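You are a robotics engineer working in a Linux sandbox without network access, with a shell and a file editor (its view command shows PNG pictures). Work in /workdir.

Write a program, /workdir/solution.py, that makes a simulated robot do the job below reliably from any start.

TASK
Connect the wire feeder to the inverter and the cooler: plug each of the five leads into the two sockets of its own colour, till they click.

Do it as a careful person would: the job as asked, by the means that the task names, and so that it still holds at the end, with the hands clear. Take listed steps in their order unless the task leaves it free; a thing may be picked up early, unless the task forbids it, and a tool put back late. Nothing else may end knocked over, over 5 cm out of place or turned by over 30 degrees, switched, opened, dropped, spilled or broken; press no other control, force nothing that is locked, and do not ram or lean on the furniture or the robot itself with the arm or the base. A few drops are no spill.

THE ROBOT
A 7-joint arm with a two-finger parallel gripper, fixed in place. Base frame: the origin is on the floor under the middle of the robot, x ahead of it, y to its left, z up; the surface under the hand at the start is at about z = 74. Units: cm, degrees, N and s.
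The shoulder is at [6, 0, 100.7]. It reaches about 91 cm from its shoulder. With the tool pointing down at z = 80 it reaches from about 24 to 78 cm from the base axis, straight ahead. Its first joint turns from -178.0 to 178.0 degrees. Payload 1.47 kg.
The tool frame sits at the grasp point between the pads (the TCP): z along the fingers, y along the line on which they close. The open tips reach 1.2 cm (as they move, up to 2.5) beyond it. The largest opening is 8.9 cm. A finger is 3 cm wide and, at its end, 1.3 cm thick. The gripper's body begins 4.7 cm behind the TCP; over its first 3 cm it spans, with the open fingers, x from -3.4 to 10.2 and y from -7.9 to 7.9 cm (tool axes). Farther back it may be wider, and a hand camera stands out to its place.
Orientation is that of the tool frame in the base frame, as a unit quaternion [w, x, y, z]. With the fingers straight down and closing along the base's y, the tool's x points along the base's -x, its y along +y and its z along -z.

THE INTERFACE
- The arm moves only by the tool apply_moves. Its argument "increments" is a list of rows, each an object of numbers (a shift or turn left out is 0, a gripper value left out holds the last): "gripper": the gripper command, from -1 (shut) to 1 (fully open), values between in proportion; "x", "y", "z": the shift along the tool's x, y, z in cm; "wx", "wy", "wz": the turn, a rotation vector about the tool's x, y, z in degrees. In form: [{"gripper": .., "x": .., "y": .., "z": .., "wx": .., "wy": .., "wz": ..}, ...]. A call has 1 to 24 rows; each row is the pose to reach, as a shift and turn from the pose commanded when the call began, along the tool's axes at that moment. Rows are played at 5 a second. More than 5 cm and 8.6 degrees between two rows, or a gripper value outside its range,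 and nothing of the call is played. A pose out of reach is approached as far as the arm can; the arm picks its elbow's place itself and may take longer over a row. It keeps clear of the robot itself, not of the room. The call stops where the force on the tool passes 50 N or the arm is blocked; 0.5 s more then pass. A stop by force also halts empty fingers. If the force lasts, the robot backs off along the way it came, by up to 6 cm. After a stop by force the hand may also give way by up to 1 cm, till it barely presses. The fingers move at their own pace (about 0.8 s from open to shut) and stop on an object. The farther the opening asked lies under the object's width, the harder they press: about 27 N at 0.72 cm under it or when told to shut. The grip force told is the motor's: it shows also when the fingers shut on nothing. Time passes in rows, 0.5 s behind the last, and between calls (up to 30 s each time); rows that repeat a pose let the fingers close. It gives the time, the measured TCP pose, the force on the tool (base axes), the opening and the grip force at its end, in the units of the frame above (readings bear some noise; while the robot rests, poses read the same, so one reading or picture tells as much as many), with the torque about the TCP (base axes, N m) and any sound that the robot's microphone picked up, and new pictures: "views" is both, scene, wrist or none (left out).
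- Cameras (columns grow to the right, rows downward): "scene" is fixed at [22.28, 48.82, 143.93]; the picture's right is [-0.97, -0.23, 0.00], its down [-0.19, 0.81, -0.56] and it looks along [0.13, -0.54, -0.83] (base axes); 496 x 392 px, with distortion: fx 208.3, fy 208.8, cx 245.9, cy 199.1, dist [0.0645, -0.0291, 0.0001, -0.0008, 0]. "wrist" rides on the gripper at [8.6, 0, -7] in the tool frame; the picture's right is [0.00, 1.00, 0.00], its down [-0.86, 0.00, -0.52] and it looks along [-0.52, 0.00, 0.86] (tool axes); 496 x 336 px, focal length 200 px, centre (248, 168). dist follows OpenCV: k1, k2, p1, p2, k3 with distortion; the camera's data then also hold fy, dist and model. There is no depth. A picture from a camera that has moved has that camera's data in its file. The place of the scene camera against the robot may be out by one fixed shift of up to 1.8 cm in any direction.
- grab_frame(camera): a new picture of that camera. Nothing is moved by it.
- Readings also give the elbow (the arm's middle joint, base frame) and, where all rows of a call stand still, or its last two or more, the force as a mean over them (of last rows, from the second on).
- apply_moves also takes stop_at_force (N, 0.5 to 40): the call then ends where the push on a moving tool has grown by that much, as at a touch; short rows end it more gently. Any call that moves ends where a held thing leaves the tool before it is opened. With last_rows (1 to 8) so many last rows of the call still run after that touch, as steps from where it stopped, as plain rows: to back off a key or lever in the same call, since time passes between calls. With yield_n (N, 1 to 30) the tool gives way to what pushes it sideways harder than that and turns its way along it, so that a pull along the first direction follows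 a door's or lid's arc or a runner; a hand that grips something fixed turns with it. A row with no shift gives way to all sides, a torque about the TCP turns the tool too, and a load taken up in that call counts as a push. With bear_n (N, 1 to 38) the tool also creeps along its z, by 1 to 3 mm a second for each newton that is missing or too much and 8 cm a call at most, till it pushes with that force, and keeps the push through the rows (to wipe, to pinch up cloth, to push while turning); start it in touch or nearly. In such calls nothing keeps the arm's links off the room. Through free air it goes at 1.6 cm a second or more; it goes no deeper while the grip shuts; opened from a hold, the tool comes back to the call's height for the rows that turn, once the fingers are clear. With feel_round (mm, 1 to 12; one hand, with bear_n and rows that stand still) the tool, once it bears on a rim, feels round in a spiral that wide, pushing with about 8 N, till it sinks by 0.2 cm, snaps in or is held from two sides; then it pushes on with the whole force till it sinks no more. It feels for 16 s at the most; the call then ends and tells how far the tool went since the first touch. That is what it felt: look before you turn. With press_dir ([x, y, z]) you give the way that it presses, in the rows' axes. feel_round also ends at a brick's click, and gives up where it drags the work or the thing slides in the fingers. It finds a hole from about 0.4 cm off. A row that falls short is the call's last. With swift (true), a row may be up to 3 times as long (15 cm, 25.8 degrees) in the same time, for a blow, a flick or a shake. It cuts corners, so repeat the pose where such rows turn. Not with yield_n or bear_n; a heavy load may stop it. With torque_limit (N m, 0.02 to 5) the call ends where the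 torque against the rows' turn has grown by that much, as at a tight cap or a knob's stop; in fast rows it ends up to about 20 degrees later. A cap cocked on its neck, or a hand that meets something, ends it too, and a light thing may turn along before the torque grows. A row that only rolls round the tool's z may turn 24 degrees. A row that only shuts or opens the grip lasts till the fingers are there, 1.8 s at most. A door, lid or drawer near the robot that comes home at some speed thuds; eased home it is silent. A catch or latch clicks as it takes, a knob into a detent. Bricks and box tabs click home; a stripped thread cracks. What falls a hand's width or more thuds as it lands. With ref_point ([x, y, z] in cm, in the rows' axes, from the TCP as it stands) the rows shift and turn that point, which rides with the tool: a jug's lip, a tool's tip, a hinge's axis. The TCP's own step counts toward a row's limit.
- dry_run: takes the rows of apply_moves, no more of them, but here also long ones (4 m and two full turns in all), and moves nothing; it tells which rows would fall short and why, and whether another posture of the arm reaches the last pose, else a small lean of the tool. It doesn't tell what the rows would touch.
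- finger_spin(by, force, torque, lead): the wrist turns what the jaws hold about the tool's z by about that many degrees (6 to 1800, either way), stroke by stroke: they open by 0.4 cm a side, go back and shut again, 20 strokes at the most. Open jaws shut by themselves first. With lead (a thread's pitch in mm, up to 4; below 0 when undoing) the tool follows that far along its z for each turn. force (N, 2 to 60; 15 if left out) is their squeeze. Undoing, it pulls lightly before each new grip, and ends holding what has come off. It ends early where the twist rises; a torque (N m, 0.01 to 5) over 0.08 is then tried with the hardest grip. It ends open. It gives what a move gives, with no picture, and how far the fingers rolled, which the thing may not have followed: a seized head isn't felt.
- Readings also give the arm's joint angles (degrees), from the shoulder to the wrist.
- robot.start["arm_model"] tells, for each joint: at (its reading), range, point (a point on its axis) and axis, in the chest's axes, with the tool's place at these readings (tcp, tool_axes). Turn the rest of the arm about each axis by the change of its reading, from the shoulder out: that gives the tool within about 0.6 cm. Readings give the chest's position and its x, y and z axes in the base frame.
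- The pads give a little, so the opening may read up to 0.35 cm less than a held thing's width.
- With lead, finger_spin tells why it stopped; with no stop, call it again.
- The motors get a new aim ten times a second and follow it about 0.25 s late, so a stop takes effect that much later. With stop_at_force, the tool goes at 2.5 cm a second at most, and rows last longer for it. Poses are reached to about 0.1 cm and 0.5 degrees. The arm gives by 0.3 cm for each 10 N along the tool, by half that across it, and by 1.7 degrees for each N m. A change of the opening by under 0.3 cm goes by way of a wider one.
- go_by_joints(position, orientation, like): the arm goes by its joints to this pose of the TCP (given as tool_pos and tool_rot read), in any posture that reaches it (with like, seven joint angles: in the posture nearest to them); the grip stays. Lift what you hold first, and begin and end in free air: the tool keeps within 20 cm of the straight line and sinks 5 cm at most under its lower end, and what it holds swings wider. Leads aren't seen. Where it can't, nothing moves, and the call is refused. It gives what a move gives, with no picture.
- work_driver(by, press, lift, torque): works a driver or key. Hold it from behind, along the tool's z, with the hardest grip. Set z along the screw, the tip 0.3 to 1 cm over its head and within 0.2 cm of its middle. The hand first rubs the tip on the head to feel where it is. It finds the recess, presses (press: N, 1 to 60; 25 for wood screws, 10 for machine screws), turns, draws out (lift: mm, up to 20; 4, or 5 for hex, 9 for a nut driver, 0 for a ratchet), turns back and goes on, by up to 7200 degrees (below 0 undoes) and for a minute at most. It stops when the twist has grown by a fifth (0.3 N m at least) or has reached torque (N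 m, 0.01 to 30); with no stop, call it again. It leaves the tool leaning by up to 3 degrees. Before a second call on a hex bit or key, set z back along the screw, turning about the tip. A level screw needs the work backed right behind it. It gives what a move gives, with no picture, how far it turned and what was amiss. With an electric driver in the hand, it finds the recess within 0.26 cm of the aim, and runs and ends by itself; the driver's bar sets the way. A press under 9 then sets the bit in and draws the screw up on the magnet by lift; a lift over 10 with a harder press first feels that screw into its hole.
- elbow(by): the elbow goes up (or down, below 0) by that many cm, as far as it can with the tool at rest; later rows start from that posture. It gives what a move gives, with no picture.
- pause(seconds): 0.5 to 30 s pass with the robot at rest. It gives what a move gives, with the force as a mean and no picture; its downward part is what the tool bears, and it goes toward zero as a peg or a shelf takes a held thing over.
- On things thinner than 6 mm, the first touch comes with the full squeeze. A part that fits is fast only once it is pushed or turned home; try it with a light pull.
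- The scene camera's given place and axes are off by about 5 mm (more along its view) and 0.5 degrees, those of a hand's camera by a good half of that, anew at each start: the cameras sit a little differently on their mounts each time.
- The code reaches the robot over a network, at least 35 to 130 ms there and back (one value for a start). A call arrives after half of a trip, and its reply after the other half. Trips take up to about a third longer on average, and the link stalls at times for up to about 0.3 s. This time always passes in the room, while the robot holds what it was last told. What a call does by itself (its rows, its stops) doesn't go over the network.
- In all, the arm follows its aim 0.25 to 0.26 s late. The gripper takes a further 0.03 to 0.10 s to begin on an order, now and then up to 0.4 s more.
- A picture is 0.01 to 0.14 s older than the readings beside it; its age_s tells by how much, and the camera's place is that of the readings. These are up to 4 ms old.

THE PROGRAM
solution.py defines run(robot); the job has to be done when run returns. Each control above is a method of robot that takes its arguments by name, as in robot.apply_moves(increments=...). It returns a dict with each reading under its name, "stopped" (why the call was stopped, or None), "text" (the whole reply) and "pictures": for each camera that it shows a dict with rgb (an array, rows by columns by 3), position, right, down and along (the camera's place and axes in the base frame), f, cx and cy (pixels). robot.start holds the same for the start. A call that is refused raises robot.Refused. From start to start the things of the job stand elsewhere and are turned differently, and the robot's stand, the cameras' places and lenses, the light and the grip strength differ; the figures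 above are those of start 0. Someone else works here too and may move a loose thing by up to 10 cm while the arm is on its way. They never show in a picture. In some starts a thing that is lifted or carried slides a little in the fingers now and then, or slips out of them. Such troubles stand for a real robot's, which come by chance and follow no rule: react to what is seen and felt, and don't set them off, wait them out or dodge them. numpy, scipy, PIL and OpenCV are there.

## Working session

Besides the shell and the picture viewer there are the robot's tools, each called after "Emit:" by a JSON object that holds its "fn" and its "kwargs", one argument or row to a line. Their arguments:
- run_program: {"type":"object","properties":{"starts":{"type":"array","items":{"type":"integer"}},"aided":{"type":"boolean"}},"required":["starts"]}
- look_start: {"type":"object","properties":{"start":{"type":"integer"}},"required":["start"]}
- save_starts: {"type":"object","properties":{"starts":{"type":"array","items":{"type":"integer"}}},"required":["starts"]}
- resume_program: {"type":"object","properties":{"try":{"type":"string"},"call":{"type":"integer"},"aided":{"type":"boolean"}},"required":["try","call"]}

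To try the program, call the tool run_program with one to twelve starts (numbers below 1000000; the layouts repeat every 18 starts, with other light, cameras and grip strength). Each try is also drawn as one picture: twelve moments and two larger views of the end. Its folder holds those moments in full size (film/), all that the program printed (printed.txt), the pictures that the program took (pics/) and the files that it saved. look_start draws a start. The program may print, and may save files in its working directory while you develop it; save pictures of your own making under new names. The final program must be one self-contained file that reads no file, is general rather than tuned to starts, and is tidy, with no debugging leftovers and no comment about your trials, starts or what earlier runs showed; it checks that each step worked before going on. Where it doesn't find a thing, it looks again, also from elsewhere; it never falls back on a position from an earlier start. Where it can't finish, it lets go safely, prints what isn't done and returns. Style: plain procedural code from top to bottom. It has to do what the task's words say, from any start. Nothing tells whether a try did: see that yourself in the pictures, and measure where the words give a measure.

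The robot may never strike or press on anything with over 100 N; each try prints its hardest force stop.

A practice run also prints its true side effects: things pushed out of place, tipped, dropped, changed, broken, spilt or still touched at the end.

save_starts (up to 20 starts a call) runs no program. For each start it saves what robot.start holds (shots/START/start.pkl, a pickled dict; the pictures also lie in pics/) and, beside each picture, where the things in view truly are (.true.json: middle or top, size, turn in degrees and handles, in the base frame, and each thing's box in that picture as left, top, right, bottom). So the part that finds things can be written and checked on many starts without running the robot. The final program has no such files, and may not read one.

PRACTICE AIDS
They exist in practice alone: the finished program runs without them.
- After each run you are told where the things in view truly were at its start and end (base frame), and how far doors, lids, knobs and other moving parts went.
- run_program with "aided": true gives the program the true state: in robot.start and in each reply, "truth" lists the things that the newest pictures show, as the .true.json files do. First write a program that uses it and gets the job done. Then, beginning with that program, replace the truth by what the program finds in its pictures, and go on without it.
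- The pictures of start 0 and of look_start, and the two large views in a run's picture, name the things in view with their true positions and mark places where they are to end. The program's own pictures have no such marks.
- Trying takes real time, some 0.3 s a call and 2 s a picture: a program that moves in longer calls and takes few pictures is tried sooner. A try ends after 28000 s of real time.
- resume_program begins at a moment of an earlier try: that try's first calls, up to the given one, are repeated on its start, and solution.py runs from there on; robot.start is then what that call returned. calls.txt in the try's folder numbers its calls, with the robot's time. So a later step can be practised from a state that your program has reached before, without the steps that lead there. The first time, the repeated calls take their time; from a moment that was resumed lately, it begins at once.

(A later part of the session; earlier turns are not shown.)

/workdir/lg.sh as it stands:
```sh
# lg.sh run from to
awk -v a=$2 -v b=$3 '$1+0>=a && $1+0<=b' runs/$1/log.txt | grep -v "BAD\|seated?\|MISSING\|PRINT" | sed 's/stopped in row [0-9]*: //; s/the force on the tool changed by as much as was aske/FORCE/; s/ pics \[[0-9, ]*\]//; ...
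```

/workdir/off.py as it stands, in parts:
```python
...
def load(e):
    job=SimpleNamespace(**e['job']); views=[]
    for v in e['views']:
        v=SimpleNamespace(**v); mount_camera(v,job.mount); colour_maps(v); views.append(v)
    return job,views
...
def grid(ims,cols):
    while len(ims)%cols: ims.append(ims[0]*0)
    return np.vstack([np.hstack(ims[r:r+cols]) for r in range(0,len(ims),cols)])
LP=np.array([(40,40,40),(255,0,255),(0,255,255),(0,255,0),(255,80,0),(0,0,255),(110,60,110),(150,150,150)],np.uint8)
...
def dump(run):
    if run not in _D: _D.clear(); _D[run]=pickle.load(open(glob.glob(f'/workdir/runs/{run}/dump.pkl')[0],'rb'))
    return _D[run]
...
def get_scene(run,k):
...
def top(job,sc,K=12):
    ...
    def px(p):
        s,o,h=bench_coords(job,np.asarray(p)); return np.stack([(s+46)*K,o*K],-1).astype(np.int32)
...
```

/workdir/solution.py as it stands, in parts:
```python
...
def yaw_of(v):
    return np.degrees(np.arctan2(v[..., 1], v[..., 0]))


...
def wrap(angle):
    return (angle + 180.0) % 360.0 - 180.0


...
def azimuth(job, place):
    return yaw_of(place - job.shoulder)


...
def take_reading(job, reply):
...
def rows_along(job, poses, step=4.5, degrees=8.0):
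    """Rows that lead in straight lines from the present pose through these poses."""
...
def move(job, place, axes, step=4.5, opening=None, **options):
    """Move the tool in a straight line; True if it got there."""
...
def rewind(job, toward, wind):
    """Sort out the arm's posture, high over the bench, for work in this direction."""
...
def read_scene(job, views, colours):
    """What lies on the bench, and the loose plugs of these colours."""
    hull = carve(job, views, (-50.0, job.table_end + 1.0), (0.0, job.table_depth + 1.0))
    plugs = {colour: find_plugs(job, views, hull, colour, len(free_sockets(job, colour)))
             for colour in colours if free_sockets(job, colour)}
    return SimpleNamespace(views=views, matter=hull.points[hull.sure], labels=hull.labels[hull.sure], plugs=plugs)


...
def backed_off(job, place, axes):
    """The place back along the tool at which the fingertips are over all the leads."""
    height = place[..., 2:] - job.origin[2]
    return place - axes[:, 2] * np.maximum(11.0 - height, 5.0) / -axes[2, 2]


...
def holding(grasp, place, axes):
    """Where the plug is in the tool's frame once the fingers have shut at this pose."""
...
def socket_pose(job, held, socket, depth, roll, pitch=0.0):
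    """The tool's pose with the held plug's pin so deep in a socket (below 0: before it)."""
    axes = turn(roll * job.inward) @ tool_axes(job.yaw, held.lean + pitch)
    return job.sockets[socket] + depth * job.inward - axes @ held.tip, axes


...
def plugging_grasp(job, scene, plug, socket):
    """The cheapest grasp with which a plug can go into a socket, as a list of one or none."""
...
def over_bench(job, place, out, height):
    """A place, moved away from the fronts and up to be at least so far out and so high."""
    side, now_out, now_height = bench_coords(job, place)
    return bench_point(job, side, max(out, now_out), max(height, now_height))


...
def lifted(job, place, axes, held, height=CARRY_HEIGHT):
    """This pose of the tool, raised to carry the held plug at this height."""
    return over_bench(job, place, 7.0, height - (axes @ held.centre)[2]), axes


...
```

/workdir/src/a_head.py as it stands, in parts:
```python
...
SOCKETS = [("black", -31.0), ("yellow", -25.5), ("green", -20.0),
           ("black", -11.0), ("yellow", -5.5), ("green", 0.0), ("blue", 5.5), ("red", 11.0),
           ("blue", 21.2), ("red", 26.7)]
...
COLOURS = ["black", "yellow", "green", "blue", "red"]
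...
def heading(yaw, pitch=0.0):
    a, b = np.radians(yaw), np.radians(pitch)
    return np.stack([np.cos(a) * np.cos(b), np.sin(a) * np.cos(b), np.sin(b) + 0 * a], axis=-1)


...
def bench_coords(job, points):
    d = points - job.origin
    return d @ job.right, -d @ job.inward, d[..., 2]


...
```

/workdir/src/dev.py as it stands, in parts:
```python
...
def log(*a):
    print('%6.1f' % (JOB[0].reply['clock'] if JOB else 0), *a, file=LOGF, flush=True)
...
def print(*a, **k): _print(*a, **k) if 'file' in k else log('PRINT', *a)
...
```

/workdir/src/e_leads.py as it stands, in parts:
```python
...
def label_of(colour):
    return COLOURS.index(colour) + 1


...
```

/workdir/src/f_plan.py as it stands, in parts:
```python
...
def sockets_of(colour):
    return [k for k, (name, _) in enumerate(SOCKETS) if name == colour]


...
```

```bash
cd /workdir && sh lg.sh 014_start0 883 1125 | grep -v "^ *[0-9.]* scene\| err " ; grep -n "dry_run" runs/014_start5/calls.txt | sed -n 1,3p | cut -c1-200; sed -n 1,2p runs/014_start5/calls.txt | cut -c1-200
```

```text
 883.5 == work yellow [-17.7 4.6 1. ] y-15 p1 s0.83 f0.88 n19 -> socket 4 cost 15.0 loops []
 894.8 shifting cost 6.1 wind -1 open 1.8 body 0 roll None at [-23.2 20.1 2.8] total 23.3 to [-14.2 17.2 1. ] y-15 | next ['31c', '33c', '34c', '35c',
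 920.3 took 0.53 firm False lean 11 short -0.10
 920.3 lay at [-19.7 32.6 2.8]
 923.9 . FORCE [-22.5 23.3 4. ] F [2.6, 1.7, 0.9] w 0.53
 925.2 . FORCE [-22.4 23.4 4.1] F [2.9, 3.9, 0.5] w 0.53
 962.6 == work yellow [-16.1 8.3 1. ] y-40 p1 s0.86 f0.92 n15 -> socket 4 cost 15.0 loops []
 973.6 shifting cost 4.4 wind -1 open 1.8 body 0 roll None at [-24.5 19.5 2.6] total 14.3 to [-12.4 18.6 1. ] y-39 | next ['15c', '25c', '28b', '44c',
 998.9 took 0.45 firm False lean 2 short 0.03
 998.9 lay at [-20.8 29.9 2.6]
 999.6 . FORCE [-24.4 19.4 2.6] F [0.5, 0.1, -0.7] w 0.45
1032.8 == work yellow [-16.2 8.2 1. ] y-40 p0 s0.88 f0.89 n15 -> socket 4 cost 15.0 loops []
1047.2 shifting cost 4.4 wind -1 open 1.8 body 0 roll None at [-24.5 19.4 2.6] total 15.1 to [-12. 18.4 1. ] y-39 | next ['16c', '28c', '30b', '45c', 
1073.3 took 0.53 firm False lean 1 short -0.06
1073.3 lay at [-20.2 29.6 2.6]
1077.8 . FORCE [-22.2 24.5 3.9] F [3.2, 2.8, 0.2] w 0.53
1079.2 . FORCE [-21.9 25.2 3.9] F [2.4, 3.3, 0.2] w 0.53
1080.5 . FORCE [-21.8 25.3 4.2] F [2.7, 2.4, -0.1] w 0.53
1081.8 . FORCE [-21.7 25.3 4.3] F [3.0, 3.8, 0.6] w 0.53
1121.5 == work yellow [-19.4 8.9 0.9] y-27 p0 s0.86 f0.89 n13 -> socket 4 cost 15.0 loops []
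1:1 1.6 s dry_run
4:4 4.6 s dry_run
7:7 7.1 s dry_run
1 1.6 s dry_run
2 3.7 s apply_moves
```

```bash
cd /workdir && cat tops.py vs.py; grep -n "^ *\(88[0-9]\|96[0-9]\|103[0-9]\|112[0-9]\|80[0-9]\|121[0-9]\)\.[0-9] scene" runs/014_start0/log.txt | cut -c1-80
```

```text
# tops.py run:scene ... -> small top views
from off import *
ims=[]
for a in sys.argv[1:]:
    run,k=a.split(':'); job,views,cols,T=get_scene(run,int(k))
    sc=read_scene(job,views,COLOURS); im=top(job,sc,6)
    for c in COLOURS:
        s,o,_=bench_coords(job,loop_path(job,c)); cv2.polylines(im,[np.column_stack([(s+46)*6,o*6]).astype(np.int32)],False,tuple(int(x*.45) for x in LP[label_of(c)]),1)
    cv2.putText(im,a+' robot %.0f'%bench_coords(job,job.shoulder)[0],(5,198),0,.4,(255,255,255),1); ims.append(im)
cv2.imwrite('tmp/a.png',grid(ims,3))
# vs.py run scene [view indices]
from off import *
job,views,colours,T=get_scene(sys.argv[1],int(sys.argv[2]))
sc=read_scene(job,views,COLOURS)
for c,ps in sc.plugs.items():
    for p in ps: print(c,np.array(bench_coords(job,p.centre)),'y%.0f p%.0f s%.2f f%.2f'%(wrap(yaw_of(p.direction)-job.yaw),pitch_of(p.direction),p.score,p.fit))
idx=[int(a) for a in sys.argv[3:]] or [1,2]
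ims=grid([mark(job,views[i],sc) for i in idx],2)
t=top(job,sc)[:,:992]
cv2.imwrite('tmp/a.png',np.vstack([t,ims]))
82: 803.0 scene 20 call 357 pics [90, 91, 92, 93] plugged [0, 2, 3, 6, 8]
90: 883.5 scene 22 call 392 pics [98, 99, 100, 101] plugged [0, 1, 2, 3, 6, 8]
99: 962.6 scene 24 call 430 pics [106, 107, 108, 109] plugged [0, 1, 2, 3, 6, 8]
107:1032.8 scene 26 call 462 pics [114, 115, 116, 117] plugged [0, 1, 2, 3, 6, 8
118:1121.5 scene 28 call 504 pics [122, 123, 124, 125] plugged [0, 1, 2, 3, 6, 8
131:1210.9 scene 30 call 545 pics [130, 131, 132, 133] plugged [0, 1, 2, 3, 6, 8
```

```bash
cd /workdir && OMP_NUM_THREADS=1 python tops.py 014_start0:{0,2,18,20,22,24,28,30,32}
```

```text
(no output)
```

View /workdir/tmp/a.png

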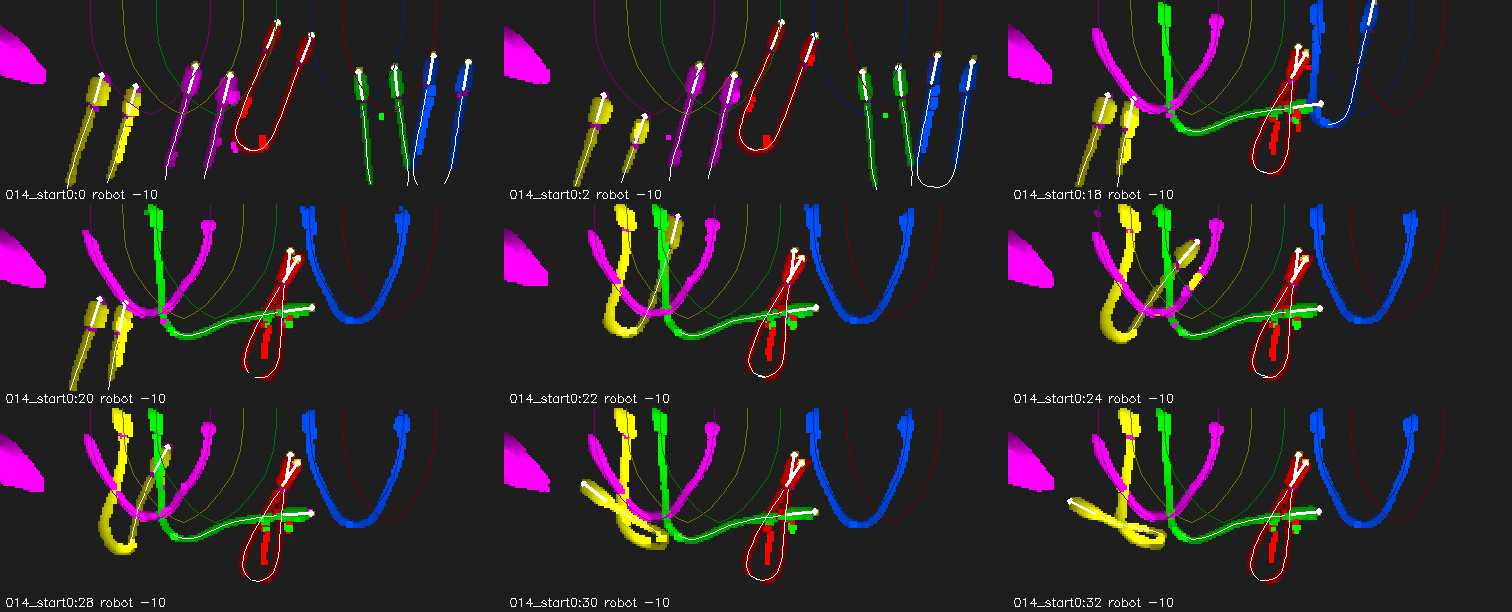

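```bash
cd /workdir && for r in 0 3 5 9 11 17; do grep -B7 "TROUBLE it slipped" runs/014_start$r/log.txt | grep -v "scene\| err \|PRINT\|MISSING\|TROUBLE\|^--" | sed 's/stopped in row [0-9]*: //; s/the force on the tool changed by as much as was aske/FORCE/; s/  */ /g; s/roll \([-0-9]*\)[.0-9]*/roll \1/' | cut -c1-140 | sed "s/^/$r:/"; done
```

```text
0: 291.6 == work black [-16. 23.7 1.3] y-96 p-1 s1.08 f0.90 n19 -> socket 3 cost 4.5 loops []
0: 304.2 plug_in cost 2.1 wind -1 open 3.3 body 1 roll -3 at [-17.5 23.5 2.9]
0: 328.9 took 2.19 firm True lean 21 short 0.08
0: 331.5 . the held thing left the tool; the commanded pose is [-17.4 23.5 7.3] F [0.8, -0.1, 0.1] w 0.0
0: 665.9 == work blue [22. 13. 0.8] y-62 p-0 s0.91 f0.91 n19 -> socket 8 cost 8.3 loops []
0: 677.7 plug_in cost 5.4 wind 1 open 3.7 body 1 roll 0 at [19.7 14.4 3. ]
0: 696.9 took 1.75 firm True lean 21 short 0.02
0: 698.1 . FORCE [19.8 14.4 3.6] F [-0.7, 1.2, 1.6] w 0.64
3: 525.1 . None thud [13.5 22. 11. ] F [-0.4, 0.0, 0.1] w 8.88
3: 552.0 == work blue [18.1 18.3 0.8] y-72 p-0 s0.91 f0.90 n19 -> socket 8 cost 6.8 loops []
3: 564.5 plug_in cost 5.9 wind 1 open 4.2 body 1 roll 0 at [16. 19.3 3. ]
3: 581.2 took 1.7 firm True lean 21 short 0.19
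3:1226.0 lay at [-12.8 25.9 2.6]
3:1253.3 == work yellow [-19.4 25.3 0.9] y105 p0 s0.98 f0.89 n19 -> socket 1 cost 11.2 loops []
3:1270.1 plug_in cost 5.4 wind 1 open 2.9 body 1 roll 13 at [-16.4 24.6 3. ]
3:1290.1 took 1.85 firm True lean 29 short 0.08
5:1524.7 lay at [-11.8 25. 2.6]
5:1552.9 == work yellow [-20.1 21.9 0.9] y92 p-0 s0.91 f0.81 n19 -> socket 1 cost 9.2 loops []
5:1561.5 plug_in cost 4.3 wind 1 open 2.9 body 1 roll 9 at [-17.1 21.8 3. ]
5:1578.4 took 1.81 firm True lean 29 short 0.11
9: 914.9 == work black [-19. 5.9 1.2] y-30 p-1 s1.01 f0.87 n19 -> socket 3 cost 5.3 loops []
9: 929.0 plug_in cost 5.6 wind -1 open 3.3 body 1 roll -7 at [-20.4 8.4 3. ]
9: 951.2 took 2.32 firm True lean 29 short 0.09
9: 955.3 . the held thing left the tool; the commanded pose is [-20.4 8.4 9.8] F [-0.8, -0.8, -0.8] w 0.0
11: 602.9 == work blue [20.3 10.1 0.8] y-50 p0 s0.82 f0.93 n19 -> socket 8 cost 4.8 loops []
11: 614.1 plug_in cost 4.1 wind 1 open 3.4 body 1 roll 0 at [18.3 12. 3. ]
11: 629.9 . FORCE [18.2 12.1 2.9] F [0.2, 0.6, 0.4] w 3.41
11: 632.9 took 1.69 firm True lean 21 short 0.11
11: 635.2 . the held thing left the tool; the commanded pose is [18.2 12. 6.5] F [-0.4, 0.0, -0.7] w 0.0
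17:1385.8 == work blue [20.3 19.5 0.8] y-76 p-0 s0.93 f0.91 n19 -> socket 8 cost 7.8 loops []
17:1397.3 plug_in cost 6.4 wind 1 open 4.1 body 1 roll 0 at [17.7 20.4 3. ]
17:1412.7 took 1.67 firm True lean 21 short 0.04
17:1416.0 . the held thing left the tool; the commanded pose is [17.7 20.5 9.1] F [-0.1, -0.6, 0.2] w 0.0
```

```bash
cd /workdir && cat > bk.py <<'E'
import re,glob,sys,numpy as np
rows=[]
for f in sorted(sum((glob.glob('runs/%s/log.txt'%p) for p in sys.argv[1:]),[])):
    L=open(f).read().split('== work')[1:]
    for blk in L:
        m=re.match(r' (\w+) \[([^\]]*)\] y(-?\d+)',blk); c=np.array(m.group(2).split(),float)
        g=re.search(r'plug_in cost ([\d.]+) wind (-?\d) open ([\d.]+) .* at \[([^\]]*)\]',blk); t=re.search(r'took ([\d.]+) firm (\w+) lean (-?\d+) short (-?[\d.]+)',blk)
        if not g or not t or 'REACH' in blk or 'approach: out' in blk: continue
        cands=[(np.array(a.split(),float),float(y)) for a,y in re.findall(r'    '+m.group(1)+r' \[([^\]]*)\] y(-?\d+)',blk[:g.start()])]
        if not cands: continue
        c,y=min(cands,key=lambda q:np.linalg.norm(q[0]-c)); p=np.array(g.group(4).split(),float)
        d=np.array([-np.sin(np.radians(y)),-np.cos(np.radians(y))]); lean=float(t.group(3))
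        back=(c-p)[:2]@d-(p[2]-c[2])*np.tan(np.radians(lean))
        res='slip' if 'slipped' in blk else 'noclick' if "doesn't click" in blk else 'ok' if 'pushed True' in blk else 'other'
        rows.append((back,res,m.group(1),float(g.group(3)),lean,float(t.group(1)),f))
B=np.array([r[0] for r in rows])
from collections import Counter
for lo,hi in ((-1,.42),(.42,.8),(.8,1.25),(1.25,1.75),(1.75,3)):
    print(lo,hi,Counter(r[1] for r in rows if lo<=r[0]<hi))
for r in rows:
    if r[1] in('noclick','other') or (r[1]=='slip' and r[0]<1.75): print('%.2f'%r[0],r[1:])
E
python bk.py '014*'; python bk.py '011*' | head -5
```

```text
-1 0.42 Counter({'ok': 14})
0.42 0.8 Counter({'ok': 31, 'noclick': 1})
0.8 1.25 Counter({'ok': 17, 'slip': 1, 'other': 1})
1.25 1.75 Counter({'ok': 11, 'slip': 1})
1.75 3 Counter({'ok': 34, 'slip': 8, 'noclick': 4})
0.96 ('slip', 'black', 3.3, 21.0, 2.19, 'runs/014_start0/log.txt')
1.96 ('noclick', 'red', 2.8, 21.0, 1.67, 'runs/014_start1/log.txt')
0.56 ('noclick', 'blue', 2.8, 21.0, 1.69, 'runs/014_start17/log.txt')
1.86 ('noclick', 'black', 3.3, 29.0, 2.34, 'runs/014_start2/log.txt')
1.46 ('slip', 'blue', 4.2, 21.0, 1.7, 'runs/014_start3/log.txt')
2.31 ('noclick', 'green', 2.8, 21.0, 1.83, 'runs/014_start3/log.txt')
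2.11 ('noclick', 'red', 2.8, 21.0, 1.75, 'runs/014_start3/log.txt')
1.00 ('other', 'yellow', 2.9, 21.0, 1.83, 'runs/014_start9/log.txt')
-1 0.42 Counter({'ok': 14, 'other': 6, 'noclick': 1})
0.42 0.8 Counter({'ok': 26, 'other': 3})
0.8 1.25 Counter({'ok': 19, 'other': 3, 'slip': 1})
1.25 1.75 Counter({'ok': 11, 'noclick': 3, 'slip': 1})
1.75 3 Counter({'ok': 17, 'other': 5})
```

```bash
cd /workdir && cat mkexp.py; cat ex6.py | head -50; sh lg.sh 014_start5 980 1045 | grep -v "scene\| err "; python - <<'E'
import sys; sys.argv=['x']
exec(open('off.py').read())
for r in (1,3,5,9):
    j=SimpleNamespace(**dump('014_start%d'%r)['job']); print(r,np.array(bench_coords(j,j.shoulder)),j.yaw)
E
```

```text
from off import *
benches={}
for k in (11,14,4,3):
    D=dump('011_start%d'%k); job=SimpleNamespace(**D['job'])
    benches[k]=dict(origin=job.origin.tolist(),yaw=job.yaw,sockets=job.sockets.tolist())
src=''.join(open(f).read() for f in sorted(glob.glob('src/[a-g]_*.py')))
src+='''
B=%r
import sys,re
def run(robot):
    job = SimpleNamespace(robot=robot, arm=robot.start["arm_model"], chest=np.array(robot.start["chest position"]), mount=np.zeros(6), heard=[],failed_grasps=[],plugged=set())
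    job.shoulder = job.chest + job.arm["point"][0]
    take_reading(job, robot.start)
    T=[t for t in robot.start['truth'] if 'plug' in t['name']]
    b=B[KEY(T)]; set_bench(job,b['origin'],b['yaw']); job.sockets=np.array(b['sockets'])
    rng=np.random.default_rng(1); out=open('log.txt','w')
    scene=SimpleNamespace(matter=np.zeros((0,3)),labels=np.zeros(0))
    n=0
    while n<28:
        sock=int(rng.integers(10)); s=np.clip(SOCKETS[sock][1]+rng.uniform(-28,28),-33,31); o=rng.uniform(6,21); y=rng.uniform(-25,25)
        plug=SimpleNamespace(colour='red',centre=bench_point(job,s,o,0.84),direction=heading(job.yaw+y)); plug.cable=plug.centre-np.outer([3,5],plug.direction)
        g=best_plugging(job,scene,plug,sock)
        if g is None: continue
        n+=1
        held=holding(g,g.place,g.axes); front,axes=socket_pose(job,held,sock,-3.5,g.roll)
        hover=backed_off(job,g.place,g.axes); above=over_bench(job,hover,12,13)
        poses=[(hover,g.axes),(g.place,g.axes),lifted(job,g.place,g.axes,held),lifted(job,front,axes,held),socket_pose(job,held,sock,2.0,g.roll)]
        res=[]
        def test():
            t=robot.dry_run(increments=rows_along(job,poses,100,45))['text']
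            m=re.search(r'row (\\d+): (joint \\d|\\w+ \\w+ \\w+)',t)
            res.append('ok' if 'fall short' not in t else (m[1]+':'+m[2].replace('joint ','j') if m else t[:60])); return res[-1]=='ok'
        az=azimuth(job,above)
        for via in (0,1):
            rewind(job,az,g.wind)
            if via:
                p=job.shoulder+37*heading(az); p[2]=job.origin[2]+21
                move(job,p,tool_axes(az+25*g.wind,0)@turn([0,0,0]) if 0 else turn(18*heading(az+90))@tool_axes(az+25*g.wind,0))
                j2=job.reply['joint angles'][1]
            move(job,above,g.axes)
            test()
            try:
                take_reading(job,robot.elbow(by=-3)); test()
            except robot.Refused: res.append('ref')
        print('r %%2.0f az %%3.0f wt %%3.0f | az %%3.0f wt %%3.0f w %%2d j2 %%3.0f'%%(np.linalg.norm((g.place-job.shoulder)[:2]),az,g.wind*wrap(yaw_of(g.axes[:,1])-90-azimuth(job,g.place)),azimuth(job,front),g.wind*wrap(job.yaw-azimuth(job,front)),g.wind,j2),*res,file=out,flush=True)
''' % benches
keys={k:np.mean([t['centre'] for t in dump('011_start%d'%k)['views'][0]['truth'] if 'plug' in t['name']],0).tolist() for k in benches}
src+='\nKEYS=%r\ndef KEY(T):\n    m=np.mean([t["centre"] for t in T],0); return min(KEYS,key=lambda k:np.linalg.norm(m-KEYS[k]))\n'%keys
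open('solution.py','w').write(src); print(keys)
import pickle
np.set_printoptions(precision=1, suppress=True, linewidth=200)
def run(robot):
    e = pickle.load(open('/workdir/runs/009_start2/dump.pkl','rb'))['scenes'][7]
    job = SimpleNamespace(robot=robot, **e['job'])
    take_reading(job, robot.start)
    def say(t): print(t, np.array(bench_coords(job, job.place)), 'yaw %.0f az %.0f' % (wrap(yaw_of(job.axes[:,1])-90), azimuth(job, job.place)), np.round(job.reply['joint angles']).astype(int), np.array(job.reply['elbow']), 'out of reach' in job.reply['text'], posture(job, job.place, job.axes, 1)[0].round())
    say('start')
    p0, a0 = job.place + 5*UP, job.axes
    move(job, p0, a0); say('up')
    p1, a1 = bench_point(job, -31, 7, 10), tool_axes(job.yaw, 21)
    print(within_reach(job, [(p1, a1)]))
    for part in np.linspace(0, 1, 7)[1:]:
        move(job, p0 + part*(p1-p0), a0 @ turn(part*turn_between(a0, a1)), step=2.0, stop_at_force=6); say('go')
    print(job.reply['text'])
    for by in (-4, -4, 4, 4):
        take_reading(job, robot.elbow(by=by)); say('elbow %d' % by)
    move(job, p1, a1); say('again')
 980.6 == work yellow [-28.2 18.9 0.9] y6 p0 s0.96 f0.92 n10 -> socket 4 cost 6.4 loops []
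 990.3 plug_in cost 3.7 wind 1 open 2.9 body 1 roll 0.0 at [-27.9 21.7 3. ]
1002.7 approach: out of reach
1002.7 shifting cost 3.2 wind 1 open 1.8 body 0 roll None at [-27.8 22.9 2.6] total 3.4 to [-29.2 21.7 0.9] y6 | next ['3c', '4c', '4c', '4c', '5c']
1017.6 took 0.87 firm False lean -0 short 0.01
1017.6 lay at [-28.8 25.7 2.6]
1042.7 == work yellow [-29.2 21.6 0.9] y4 p0 s0.98 f0.90 n7 -> socket 4 cost 7.1 loops []
1 [-14.83  59.38  26.68] 45.07776674872778
3 [-14.13  62.53  26.74] 0.0549780605473984
5 [-19.75  59.47  26.74] 44.93422546674148
9 [-14.11  52.58  26.76] 0.03343965831079743
```

```bash
cd /workdir && cat > mk7.py <<'E'
from off import *
import re
cases={}
for k in (1,3,5,9):
    run='014_start%d'%k; L=open('runs/%s/log.txt'%run).read().split('== work')[1:]; C=[]
    for blk in L:
        if 'approach: out' not in blk or 'plug_in' not in blk: continue
        n=int(re.search(r'scene (\d+)',blk)[1]); m=re.match(r' (\w+) \[([^\]]*)\].*socket (\d)',blk)
        job,views,cols,T=get_scene(run,n); sc=read_scene(job,views,cols)
        p=min(sc.plugs[m[1]],key=lambda p:np.linalg.norm(np.array(bench_coords(job,p.centre))-np.array(m[2].split(),float))); s=int(m[3])
        C.append((plugging_grasp(job,sc,p,s)[0],s))
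    cases[k]=(dump(run)['job'],C,np.mean([t['centre'] for t in dump(run)['views'][0]['truth'] if 'plug' in t['name']],0))
pickle.dump(cases,open('tmp/cases.pkl','wb'))
E
OMP_NUM_THREADS=1 python mk7.py; cat > ex7.py <<'E'
import pickle,re
np.set_printoptions(precision=1, suppress=True, linewidth=200)
def run(robot):
    cases=pickle.load(open('/workdir/tmp/cases.pkl','rb')); m=np.mean([t['centre'] for t in robot.start['truth'] if 'plug' in t['name']],0)
    j,C,_=min(cases.values(),key=lambda c:np.linalg.norm(c[2]-m))
    job=SimpleNamespace(robot=robot,**j); take_reading(job,robot.start); out=open('log.txt','w'); job.heard=set()
    for g,socket in C:
        held=holding(g,g.place,g.axes)
        hover=backed_off(job,g.place,g.axes); above=over_bench(job,hover,12,13)
        poses=[(hover,g.axes),(g.place,g.axes),lifted(job,g.place,g.axes,held),lifted(job,*socket_pose(job,held,socket,-3.5,g.roll),held),socket_pose(job,held,socket,2.0,g.roll)]
        def test(tag):
            rows=rows_along(job,poses,100,45); t=robot.dry_run(increments=rows)['text']
            print('  ',tag,np.round(job.reply['joint angles']).astype(int),len(rows),t[:260] if 'fall short' in t else 'ok',file=out,flush=True)
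        print(np.array(bench_coords(job,g.place)),'wind',g.wind,'twist %.0f'%wrap(yaw_of(g.axes[:,1])-90-azimuth(job,g.place)),'socket',socket,file=out)
        rewind(job,azimuth(job,above),g.wind); move(job,above,g.axes); test('plain')
        for by in (-4,-4):
            try: take_reading(job,robot.elbow(by=by)); test('elbow')
            except robot.Refused: pass
        rewind(job,azimuth(job,above),-g.wind); move(job,above,g.axes); test('other wind')
E
cat src/[a-g]_*.py ex7.py > solution.py
```

```text
(no output)
```

Emit:
{"fn": "run_program", "kwargs": {
  "starts": [1,5,9],
  "aided": true
}}

```text
start 1: the program ran to its end; ended at 136 s after 72 calls; force stops 0; side effects: none; picture: runs/015_start1/film.png
truly, at the start (base frame, cm): yellow control lead middle [35.9, 32.9, 74.4]; yellow plug middle [42.6, 38.6, 74.9], turned -32.0 degrees; yellow plug middle [47.7, 35.4, 74.9], turned -33.0 degrees; black power lead middle [34.5, 18.3, 74.8]; black plug middle [36.2, 30.0, 75.1], turned -24.0 degrees; black plug middle [42.1, 27.9, 75.1], turned -25.0 degrees; red water hose middle [36.5, 14.6, 74.6]; red plug middle [44.5, 22.9, 75.0], turned -57.0 degrees; red plug middle [46.4, 20.8, 74.8], turned -45.0 degrees; green gas hose middle [50.2, 13.0, 74.5]; green plug middle [54.8, 24.0, 74.8], turned -37.0 degrees; green plug middle [58.8, 21.3, 74.8], turned -33.0 degrees; blue water hose middle [57.1, 4.7, 74.5]; blue plug middle [65.6, 13.2, 74.8], turned -60.0 degrees; blue plug middle [68.6, 8.0, 74.8], turned -59.0 degrees
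truly, at the end (base frame, cm): yellow control lead middle [35.9, 32.9, 74.4]; yellow plug middle [42.6, 38.6, 74.9], turned -32.0 degrees; yellow plug middle [47.7, 35.4, 74.9], turned -33.0 degrees; black power lead middle [34.5, 18.3, 74.8]; black plug middle [36.2, 30.0, 75.1], turned -24.0 degrees; black plug middle [42.1, 27.9, 75.1], turned -25.0 degrees; red water hose middle [36.5, 14.6, 74.6]; red plug middle [44.5, 22.9, 75.0], turned -57.0 degrees; red plug middle [46.4, 20.8, 74.8], turned -45.0 degrees; green gas hose middle [50.2, 13.0, 74.5]; green plug middle [54.8, 24.0, 74.8], turned -37.0 degrees; green plug middle [58.8, 21.3, 74.8], turned -33.0 degrees; blue water hose middle [57.1, 4.7, 74.5]; blue plug middle [65.6, 13.2, 74.8], turned -60.0 degrees; blue plug middle [68.6, 8.0, 74.8], turned -59.0 degrees

start 5: the program ran to its end; ended at 129 s after 72 calls; force stops 0; side effects: none; picture: runs/015_start5/film.png
truly, at the start (base frame, cm): yellow control lead middle [27.4, 38.6, 74.5]; yellow plug middle [30.7, 50.2, 74.9], turned -30.0 degrees; yellow plug middle [35.9, 47.1, 74.9], turned -30.0 degrees; black power lead middle [30.6, 22.1, 74.6]; black plug middle [39.7, 29.9, 75.1], turned -64.0 degrees; black plug middle [42.3, 24.5, 75.1], turned -64.0 degrees; red water hose middle [50.8, 7.9, 74.5]; red plug middle [52.9, 19.7, 74.8], turned -25.0 degrees; red plug middle [58.3, 17.2, 74.8], turned -25.0 degrees; green gas hose middle [60.6, -1.3, 74.5]; green plug middle [62.8, 10.5, 74.8], turned -25.0 degrees; green plug middle [68.3, 8.0, 74.8], turned -25.0 degrees; blue water hose middle [57.1, -10.3, 74.7]; blue plug middle [62.1, 0.6, 74.9], turned -38.0 degrees; blue plug middle [66.7, -3.0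, 74.8], turned -39.0 degrees
truly, at the end (base frame, cm): yellow control lead middle [27.4, 38.6, 74.5]; yellow plug middle [30.7, 50.2, 74.9], turned -30.0 degrees; yellow plug middle [35.9, 47.1, 74.9], turned -30.0 degrees; black power lead middle [30.6, 22.1, 74.6]; black plug middle [39.7, 29.9, 75.1], turned -64.0 degrees; black plug middle [42.3, 24.5, 75.1], turned -64.0 degrees; red water hose middle [50.8, 7.9, 74.5]; red plug middle [52.9, 19.7, 74.8], turned -25.0 degrees; red plug middle [58.3, 17.2, 74.8], turned -25.0 degrees; green gas hose middle [60.6, -1.3, 74.5]; green plug middle [62.8, 10.5, 74.8], turned -25.0 degrees; green plug middle [68.3, 8.0, 74.8], turned -25.0 degrees; blue water hose middle [57.1, -10.3, 74.7]; blue plug middle [62.1, 0.6, 74.9], turned -38.0 degrees; blue plug middle [66.7, -3.0, 74.8], turned -39.0 degrees; brass tip holder middle [12.4, 45.0, 76.5], turned -45.0 degrees

start 9: the program ran to its end; ended at 19 s after 12 calls; force stops 0; side effects: none; picture: runs/015_start9/film.png
truly, at the start (base frame, cm): yellow control lead middle [32.8, 6.4, 74.5]; yellow plug middle [45.1, 5.9, 74.9], turned -105.0 degrees; yellow plug middle [42.6, -0.2, 75.0], turned -109.0 degrees; black power lead middle [42.2, 2.3, 75.5]; black plug middle [54.0, 0.8, 75.2], turned -111.0 degrees; black plug middle [52.3, -3.9, 75.4], turned -106.0 degrees; red water hose middle [42.3, -16.0, 74.5]; red plug middle [52.9, -10.8, 74.8], turned -79.0 degrees; red plug middle [54.4, -16.6, 74.8], turned -79.0 degrees; green gas hose middle [36.1, -25.0, 74.7]; green plug middle [46.3, -30.1, 74.9], turned 72.0 degrees; green plug middle [44.2, -32.5, 75.1], turned 38.0 degrees; blue water hose middle [36.1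, -44.0, 74.5]; blue plug middle [47.0, -39.1, 74.8], turned -80.0 degrees; blue plug middle [48.0, -45.0, 74.8], turned -80.0 degrees
truly, at the end (base frame, cm): yellow control lead middle [32.8, 6.4, 74.5]; yellow plug middle [45.1, 5.9, 74.9], turned -105.0 degrees; yellow plug middle [42.6, -0.2, 75.0], turned -109.0 degrees; black power lead middle [42.2, 2.3, 75.5]; black plug middle [54.0, 0.8, 75.2], turned -111.0 degrees; black plug middle [52.3, -3.9, 75.4], turned -106.0 degrees; red water hose middle [42.3, -16.0, 74.5]; red plug middle [52.9, -10.8, 74.8], turned -79.0 degrees; red plug middle [54.4, -16.6, 74.8], turned -79.0 degrees; green gas hose middle [36.1, -25.0, 74.7]; green plug middle [46.3, -30.1, 74.9], turned 72.0 degrees; green plug middle [44.2, -32.5, 75.1], turned 38.0 degrees; blue water hose middle [36.1, -44.0, 74.5]; blue plug middle [47.0, -39.1, 74.8], turned -80.0 degrees; blue plug middle [48.0, -45.0, 74.8], turned -80.0 degrees
```

```bash
cd /workdir && for r in 1 5 9; do head -15 runs/015_start$r/log.txt | cut -c1-230; done
```

```text
[-24.5  24.1   3. ] wind 1 twist -15 socket 9
   plain [ 23 -41  53 167  50  29 168] 5 would fall short: row 2 (row 2: the arm would meet the robot's body; short by 3.9 cm and 0.0 degrees; another posture of the arm reaches the last pose)
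   elbow [ 23 -41  53 167  50  28 167] 5 would fall short: row 2 (row 2: the arm would meet the robot's body; short by 3.9 cm and 0.0 degrees; another posture of the arm reaches the last pose)
   elbow [ 23 -41  53 167  50  28 167] 5 would fall short: row 2 (row 2: the arm would meet the robot's body; short by 3.9 cm and 0.0 degrees; another posture of the arm reaches the last pose)
   other wind [  69  -30   -9  169  -29   22 -140] 5 would fall short: row 4, 5 (row 4: joint 7 at its end (1 is at the shoulder); short by 7.6 cm and 0.0 degrees; another posture of the arm reaches the last pose)
[-21.6  25.6   3. ] wind 1 twist -16 socket 9
   plain [ 32 -48  42 172  40  32 175] 5 would fall short: row 1, 2, 3 (row 1: the arm would meet the robot's body; short by 3.1 cm and 2.0 degrees; another posture of the arm reaches the last pose)
   elbow [ 32 -48  42 172  40  31 174] 5 would fall short: row 1, 2, 3 (row 1: the arm would meet the robot's body; short by 3.1 cm and 2.0 degrees; another posture of the arm reaches the last pose)
   elbow [ 32 -48  42 172  40  31 174] 5 would fall short: row 1, 2, 3 (row 1: the arm would meet the robot's body; short by 3.1 cm and 2.0 degrees; another posture of the arm reaches the last pose)
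   other wind [  65  -38   -7  175  -30   23 -137] 5 would fall short: row 4, 5 (row 4: joint 7 at its end (1 is at the shoulder); short by 7.3 cm and 0.0 degrees; another posture of the arm reaches the last pose)
[-24.2  26.6   3. ] wind 1 twist -16 socket 9
   plain [ 34 -53  44 171  44  37 170] 5 would fall short: row 1, 2, 3 (row 1: the arm would meet the robot's body; short by 3.9 cm and 3.0 degrees; another posture of the arm reaches the last pose)
   elbow [ 34 -53  44 171  44  37 169] 5 would fall short: row 1, 2, 3 (row 1: the arm would meet the robot's body; short by 4.0 cm and 4.0 degrees; another posture of the arm reaches the last pose)
   elbow [ 34 -53  44 171  44  37 169] 5 would fall short: row 1, 2, 3 (row 1: the arm would meet the robot's body; short by 4.0 cm and 4.0 degrees; another posture of the arm reaches the last pose)
   other wind [  69  -40   -6  176  -28   24 -138] 5 would fall short: row 4, 5 (row 4: joint 7 at its end (1 is at the shoulder); short by 7.5 cm and 1.0 degrees; another posture of the arm reaches the last pose)
[-27.9  21.7   3. ] wind 1 twist -6 socket 4
   plain [ 29 -29  37 165  34  21 166] 5 would fall short: row 2 (row 2: joint 7 at its end (1 is at the shoulder); short by 2.6 cm and 0.0 degrees; another posture of the arm reaches the last pose)
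   elbow [ 15 -36  53 163  52  28 152] 5 would fall short: row 2 (row 2: joint 7 at its end (1 is at the shoulder); short by 1.9 cm and 0.0 degrees; another posture of the arm reaches the last pose)
   elbow [ 13 -37  55 163  54  29 151] 5 would fall short: row 2 (row 2: joint 7 at its end (1 is at the shoulder); short by 1.9 cm and 0.0 degrees; another posture of the arm reaches the last pose)
   other wind [  71  -25  -18  166  -27   19 -153] 5 ok
[-29.   24.4   3. ] wind 1 twist -10 socket 4
   plain [ 28 -38  45 168  44  28 165] 5 would fall short: row 2 (row 2: the arm would meet the robot's body; short by 2.7 cm and 0.0 degrees; another posture of the arm reaches the last pose)
   elbow [ 24 -41  50 167  50  30 161] 5 would fall short: row 2 (row 2: the arm would meet the robot's body; short by 2.2 cm and 0.0 degrees; another posture of the arm reaches the last pose)
   elbow [ 23 -42  51 167  52  31 160] 5 would fall short: row 2 (row 2: the arm would meet the robot's body; short by 2.0 cm and 0.0 degrees; another posture of the arm reaches the last pose)
   other wind [  71  -31  -12  169  -26   23 -148] 5 ok
[-26.4  25.    3. ] wind 1 twist -15 socket 4
   plain [ 24 -44  49 169  46  30 171] 5 would fall short: row 2 (row 2: the arm would meet the robot's body; short by 4.2 cm and 0.0 degrees; another posture of the arm reaches the last pose)
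   elbow [ 24 -44  49 170  46  30 171] 5 would fall short: row 2 (row 2: the arm would meet the robot's body; short by 4.2 cm and 0.0 degrees; another posture of the arm reaches the last pose)
   elbow [ 24 -44  49 170  46  30 171] 5 would fall short: row 2 (row 2: the arm would meet the robot's body; short by 4.2 cm and 0.0 degrees; another posture of the arm reaches the last pose)
   other wind [  66  -34  -10  171  -28   25 -141] 5 ok
[-8.  18.3  3. ] wind 1 twist -10 socket 4
   plain [-39 -42  43 170  44  28 165] 5 would fall short: row 2 (row 2: the arm would meet the robot's body; short by 2.0 cm and 0.0 degrees; another posture of the arm reaches the last pose)
   elbow [-39 -42  43 170  44  28 165] 5 would fall short: row 2 (row 2: the arm would meet the robot's body; short by 2.0 cm and 0.0 degrees; another posture of the arm reaches the last pose)
   elbow [-39 -42  43 170  44  28 165] 5 would fall short: row 2 (row 2: the arm would meet the robot's body; short by 1.9 cm and 0.0 degrees; another posture of the arm reaches the last pose)
   other wind [   3  -36  -16  172  -30   25 -146] 5 ok
```

```bash
cd /workdir && cat > tl.py <<'E'
# tl.py run t... -> top views of the last survey scene at or before each time
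from off import *
from multiprocessing import Pool
def one(a):
    run,t=a; S=dump(run)['scenes']; k=[i for i,e in enumerate(S) if len(e['colours'])==5 and e['clock']<=t+1][-1]
    job,views,cols,T=get_scene(run,k); sc=read_scene(job,views,COLOURS); im=top(job,sc,6)[:,30:]
    im=np.ascontiguousarray(im); cv2.putText(im,'%s:%d t%d'%(run[4:],k,t),(5,198),0,.4,(255,255,255),1); return im
A=[]
for a in sys.argv[1:]:
    if 'start' in a: run=a
    else: A.append((run,int(a)))
cv2.imwrite('tmp/a.png',grid(Pool(2).map(one,A,1),3))
E
OMP_NUM_THREADS=1 python tl.py 014_start9 39 204 331 556 638 848 1065 1258 1527 014_start1 49 383 460 521 598 727
```

```text
(no output)
```

View /workdir/tmp/a.png

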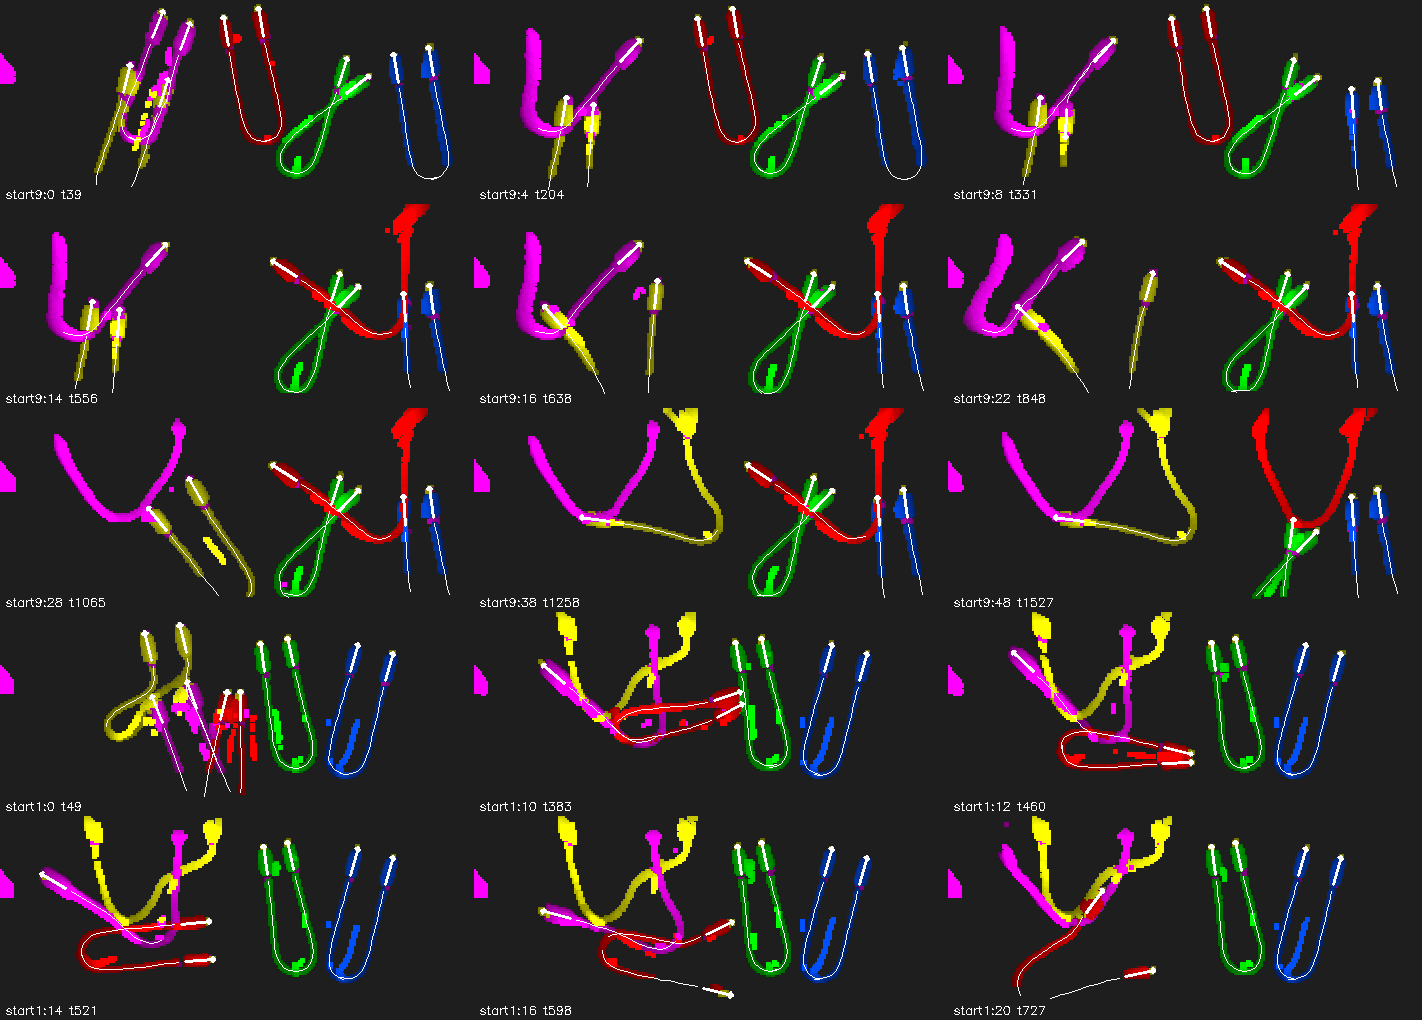

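```bash
cd /workdir && sh lg.sh 014_start9 262 484 | grep -v "scene\| err "; sh lg.sh 014_start9 638 700 | grep -v "scene\| err "; python - <<'E'
import pickle,numpy as np
np.set_printoptions(precision=1,suppress=True,linewidth=200)
D=pickle.load(open('runs/014_start9/dump.pkl','rb'))
for t in D['track']:
    if 295<t[0]<308: print('%.1f'%t[0],np.array(t[1]),np.round(t[2]).astype(int),t[3],t[4])
E
```

```text
 262.5 == work green [18.2 14.5 1.1] y-52 p5 s0.91 f0.88 n19 -> socket 2 cost 15.0 loops ['black', 'red', 'yellow']
 277.0 shifting cost 4.4 wind -1 open 2.0 body 0 roll None at [ 9.7 21.2 2.6] total 7.4 to [ 9.4 12.7 1.1] y-51 | next ['8c', '9c', '9b', '9b', '10c']
 300.6 took 0.59 firm False lean -6 short 0.07
 300.6 lay at [ 0.8 19.4 2.6]
 301.6 . FORCE [ 9.7 21.2 2.8] F [-1.2, -0.7, 4.3] w 0.59
 302.6 . FORCE [ 9.7 21.2 2.9] F [0.1, 0.0, 0.6] w 0.59
 331.6 == work green [18.4 14.6 1.1] y-53 p4 s0.93 f0.91 n19 -> socket 2 cost 15.0 loops ['black', 'red', 'yellow']
 344.4 shifting cost 4.4 wind -1 open 2.0 body 0 roll None at [ 9.7 21.2 2.6] total 7.4 to [ 9.6 12.7 1. ] y-52 | next ['8c', '8b', '8b', '9c', '9c']
 369.6 took 0.63 firm False lean -5 short -0.02
 369.6 lay at [ 0.9 19.3 2.6]
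 372.0 . FORCE [ 8.8 21.1 3.8] F [-1.3, -1.1, 10.4] w 0.61
 373.4 . FORCE [ 8.9 21. 2.9] F [0.1, 0.3, 2.7] w 0.64
 374.5 . FORCE [ 8.9 21. 2.9] F [0.5, -0.8, 0.9] w 0.64
 404.1 == work green [17.9 14.9 1. ] y-56 p5 s0.96 f0.93 n19 -> socket 2 cost 15.0 loops ['black', 'red', 'yellow']
 418.2 shifting cost 5.2 wind -1 open 2.8 body 1 roll None at [19. 14.2 2.8] total 7.5 to [10.4 14.9 0.8] y-30 | next ['8c', '8b', '9c', '9c', '9c']
 441.1 took 1.66 firm True lean -14 short 0.02
 441.1 lay at [11.1 13.8 2.6]
 450.7 . FORCE [11. 13.7 3.9] F [-1.0, -0.2, -0.6] w 1.67
 451.7 . FORCE [11. 13.7 3.7] F [-0.1, -0.4, -0.6] w 1.7
 638.5 == work yellow [-10.7 15.5 0.9] y-6 p0 s0.94 f0.90 n14 -> socket 4 cost 0.9 loops []
 652.1 plug_in cost 2.3 wind 1 open 2.9 body 1 roll 0.0 at [-10.9 17.3 3. ]
 668.9 took 1.83 firm True lean 21 short 0.02
 670.9 . FORCE [-10.9 17.2 3. ] F [-0.1, -0.2, 0.7] w 1.83
 670.9 lay at [-7.7 18.8 2.9]
 678.0 . FORCE [-7.6 19.2 3. ] F [0.2, -0.4, -0.5] w 1.83
 679.1 . FORCE [-7.6 18.9 3. ] F [-0.6, 0.8, 1.0] w 1.83
 680.3 . FORCE [-7.7 18.9 3. ] F [0.2, 0.2, 0.3] w 1.83
 691.2 !! TROUBLE the lead is held back on the way
298.4 [ 37.4 -23.7  76.5] [ -14   10  -22  145    9   26 -172] [-1.0, 0.6, 1.2] 2.01
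299.6 [ 37.4 -23.7  76.6] [ -14   10  -22  145    9   26 -172] [1.2, 0.0, 0.1] 0.64
300.6 [ 37.4 -23.7  76.6] [ -14   10  -22  145    9   26 -172] [-1.3, 1.1, 4.3] 0.59
301.6 [ 37.4 -23.8  76.8] [ -14   10  -22  145    8   26 -172] [-1.2, -0.7, 4.3] 0.59
302.6 [ 37.4 -23.7  76.8] [ -14   10  -22  145    8   26 -172] [0.1, 0.0, 0.6] 0.59
303.6 [ 37.4 -23.8  76.8] [ -14   10  -22  145    8   26 -172] [0.3, 0.7, 0.8] 0.59
304.8 [ 37.4 -23.7  76.8] [ -14   10  -22  145    8   26 -172] [0.3, -0.2, -0.5] 2.85
```

```bash
cd /workdir && cat > sp.py <<'E'
# second-plug landing data
from off import *
import os
rows=[]
for p in sorted(glob.glob('runs/01[14]_start*')):
    run=os.path.basename(p); D=dump(run); S=[e for e in D['scenes'] if len(e['colours'])==5 or len(e['views'])==4]
    def truth(e,c):
        return list({tuple(np.round(np.array(t['centre'])/1.2)):t for n in e['views'] for t in (D['views'][n]['truth'] or []) if t['name']==c+' plug'}.values())
    for a,b in zip(S,S[1:]):
        new=set(b['job']['plugged'])-set(a['job']['plugged'])
        if len(new)!=1: continue
        s=new.pop(); c=SOCKETS[s][0]
        if set(sockets_of(c))&set(a['job']['plugged']): continue
        job=SimpleNamespace(**a['job']); A=truth(a,c); B=[t for t in truth(b,c) if t['centre'][2]<78.5]
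        if len(A)!=2 or len(B)!=1: continue
        # which was held: nearest to the lowest closed-finger tool place
        tr=[t for t in D['track'] if a['clock']<t[0]<b['clock'] and 1.2<t[4]<2.5 and t[1][2]<78.5]
        if not tr: continue
        g=np.array(tr[0][1]); f=lambda t:np.array(bench_coords(job,np.array(t['centre'])))[:2]
        y=lambda t:(t['yaw']+90-job.yaw+90)%180-90
        def lat(t):
            d=heading(job.yaw+y(t)); return abs(np.cross(g-np.array(t['centre']),d)[2])
        A.sort(key=lat)
        rows.append((s,f(A[0]),y(A[0]),f(A[1]),y(A[1]),f(B[0]),y(B[0]),run))
pickle.dump(rows,open('tmp/sp.pkl','wb'))
K=7; ims=[]
for lo,hi in ((-99,-14),(-14,-5),(-5,5),(5,99)):
    im=np.full((30*K,80*K,3),30,np.uint8); px=lambda q:tuple(int(v) for v in ((q[0]+40)*K,q[1]*K))
    for s,p1,y1,p2,y2,q,yq,run in rows:
        o=np.array([SOCKETS[s][1],0]); 
        if not lo<=o[0]-p1[0]<hi: continue
        col=tuple(int(x) for x in LP[label_of(SOCKETS[s][0])])
        cv2.line(im,px(p2-o),px(q-o),col,1); cv2.circle(im,px(p2-o),2,col,-1)
        d=np.array([-np.sin(np.radians(yq)),-np.cos(np.radians(yq))]); cv2.arrowedLine(im,px(q-o-d),px(q-o+d),(255,255,255),1,tipLength=.4)
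    cv2.circle(im,px((0,0)),22*K,(90,90,90),1); cv2.putText(im,'move %d..%d'%(lo,hi),(5,15),0,.5,(255,255,255),1); ims.append(im)
cv2.imwrite('tmp/a.png',grid(ims,2)); print(len(rows))
E
OMP_NUM_THREADS=1 python sp.py
```

```text
103
```

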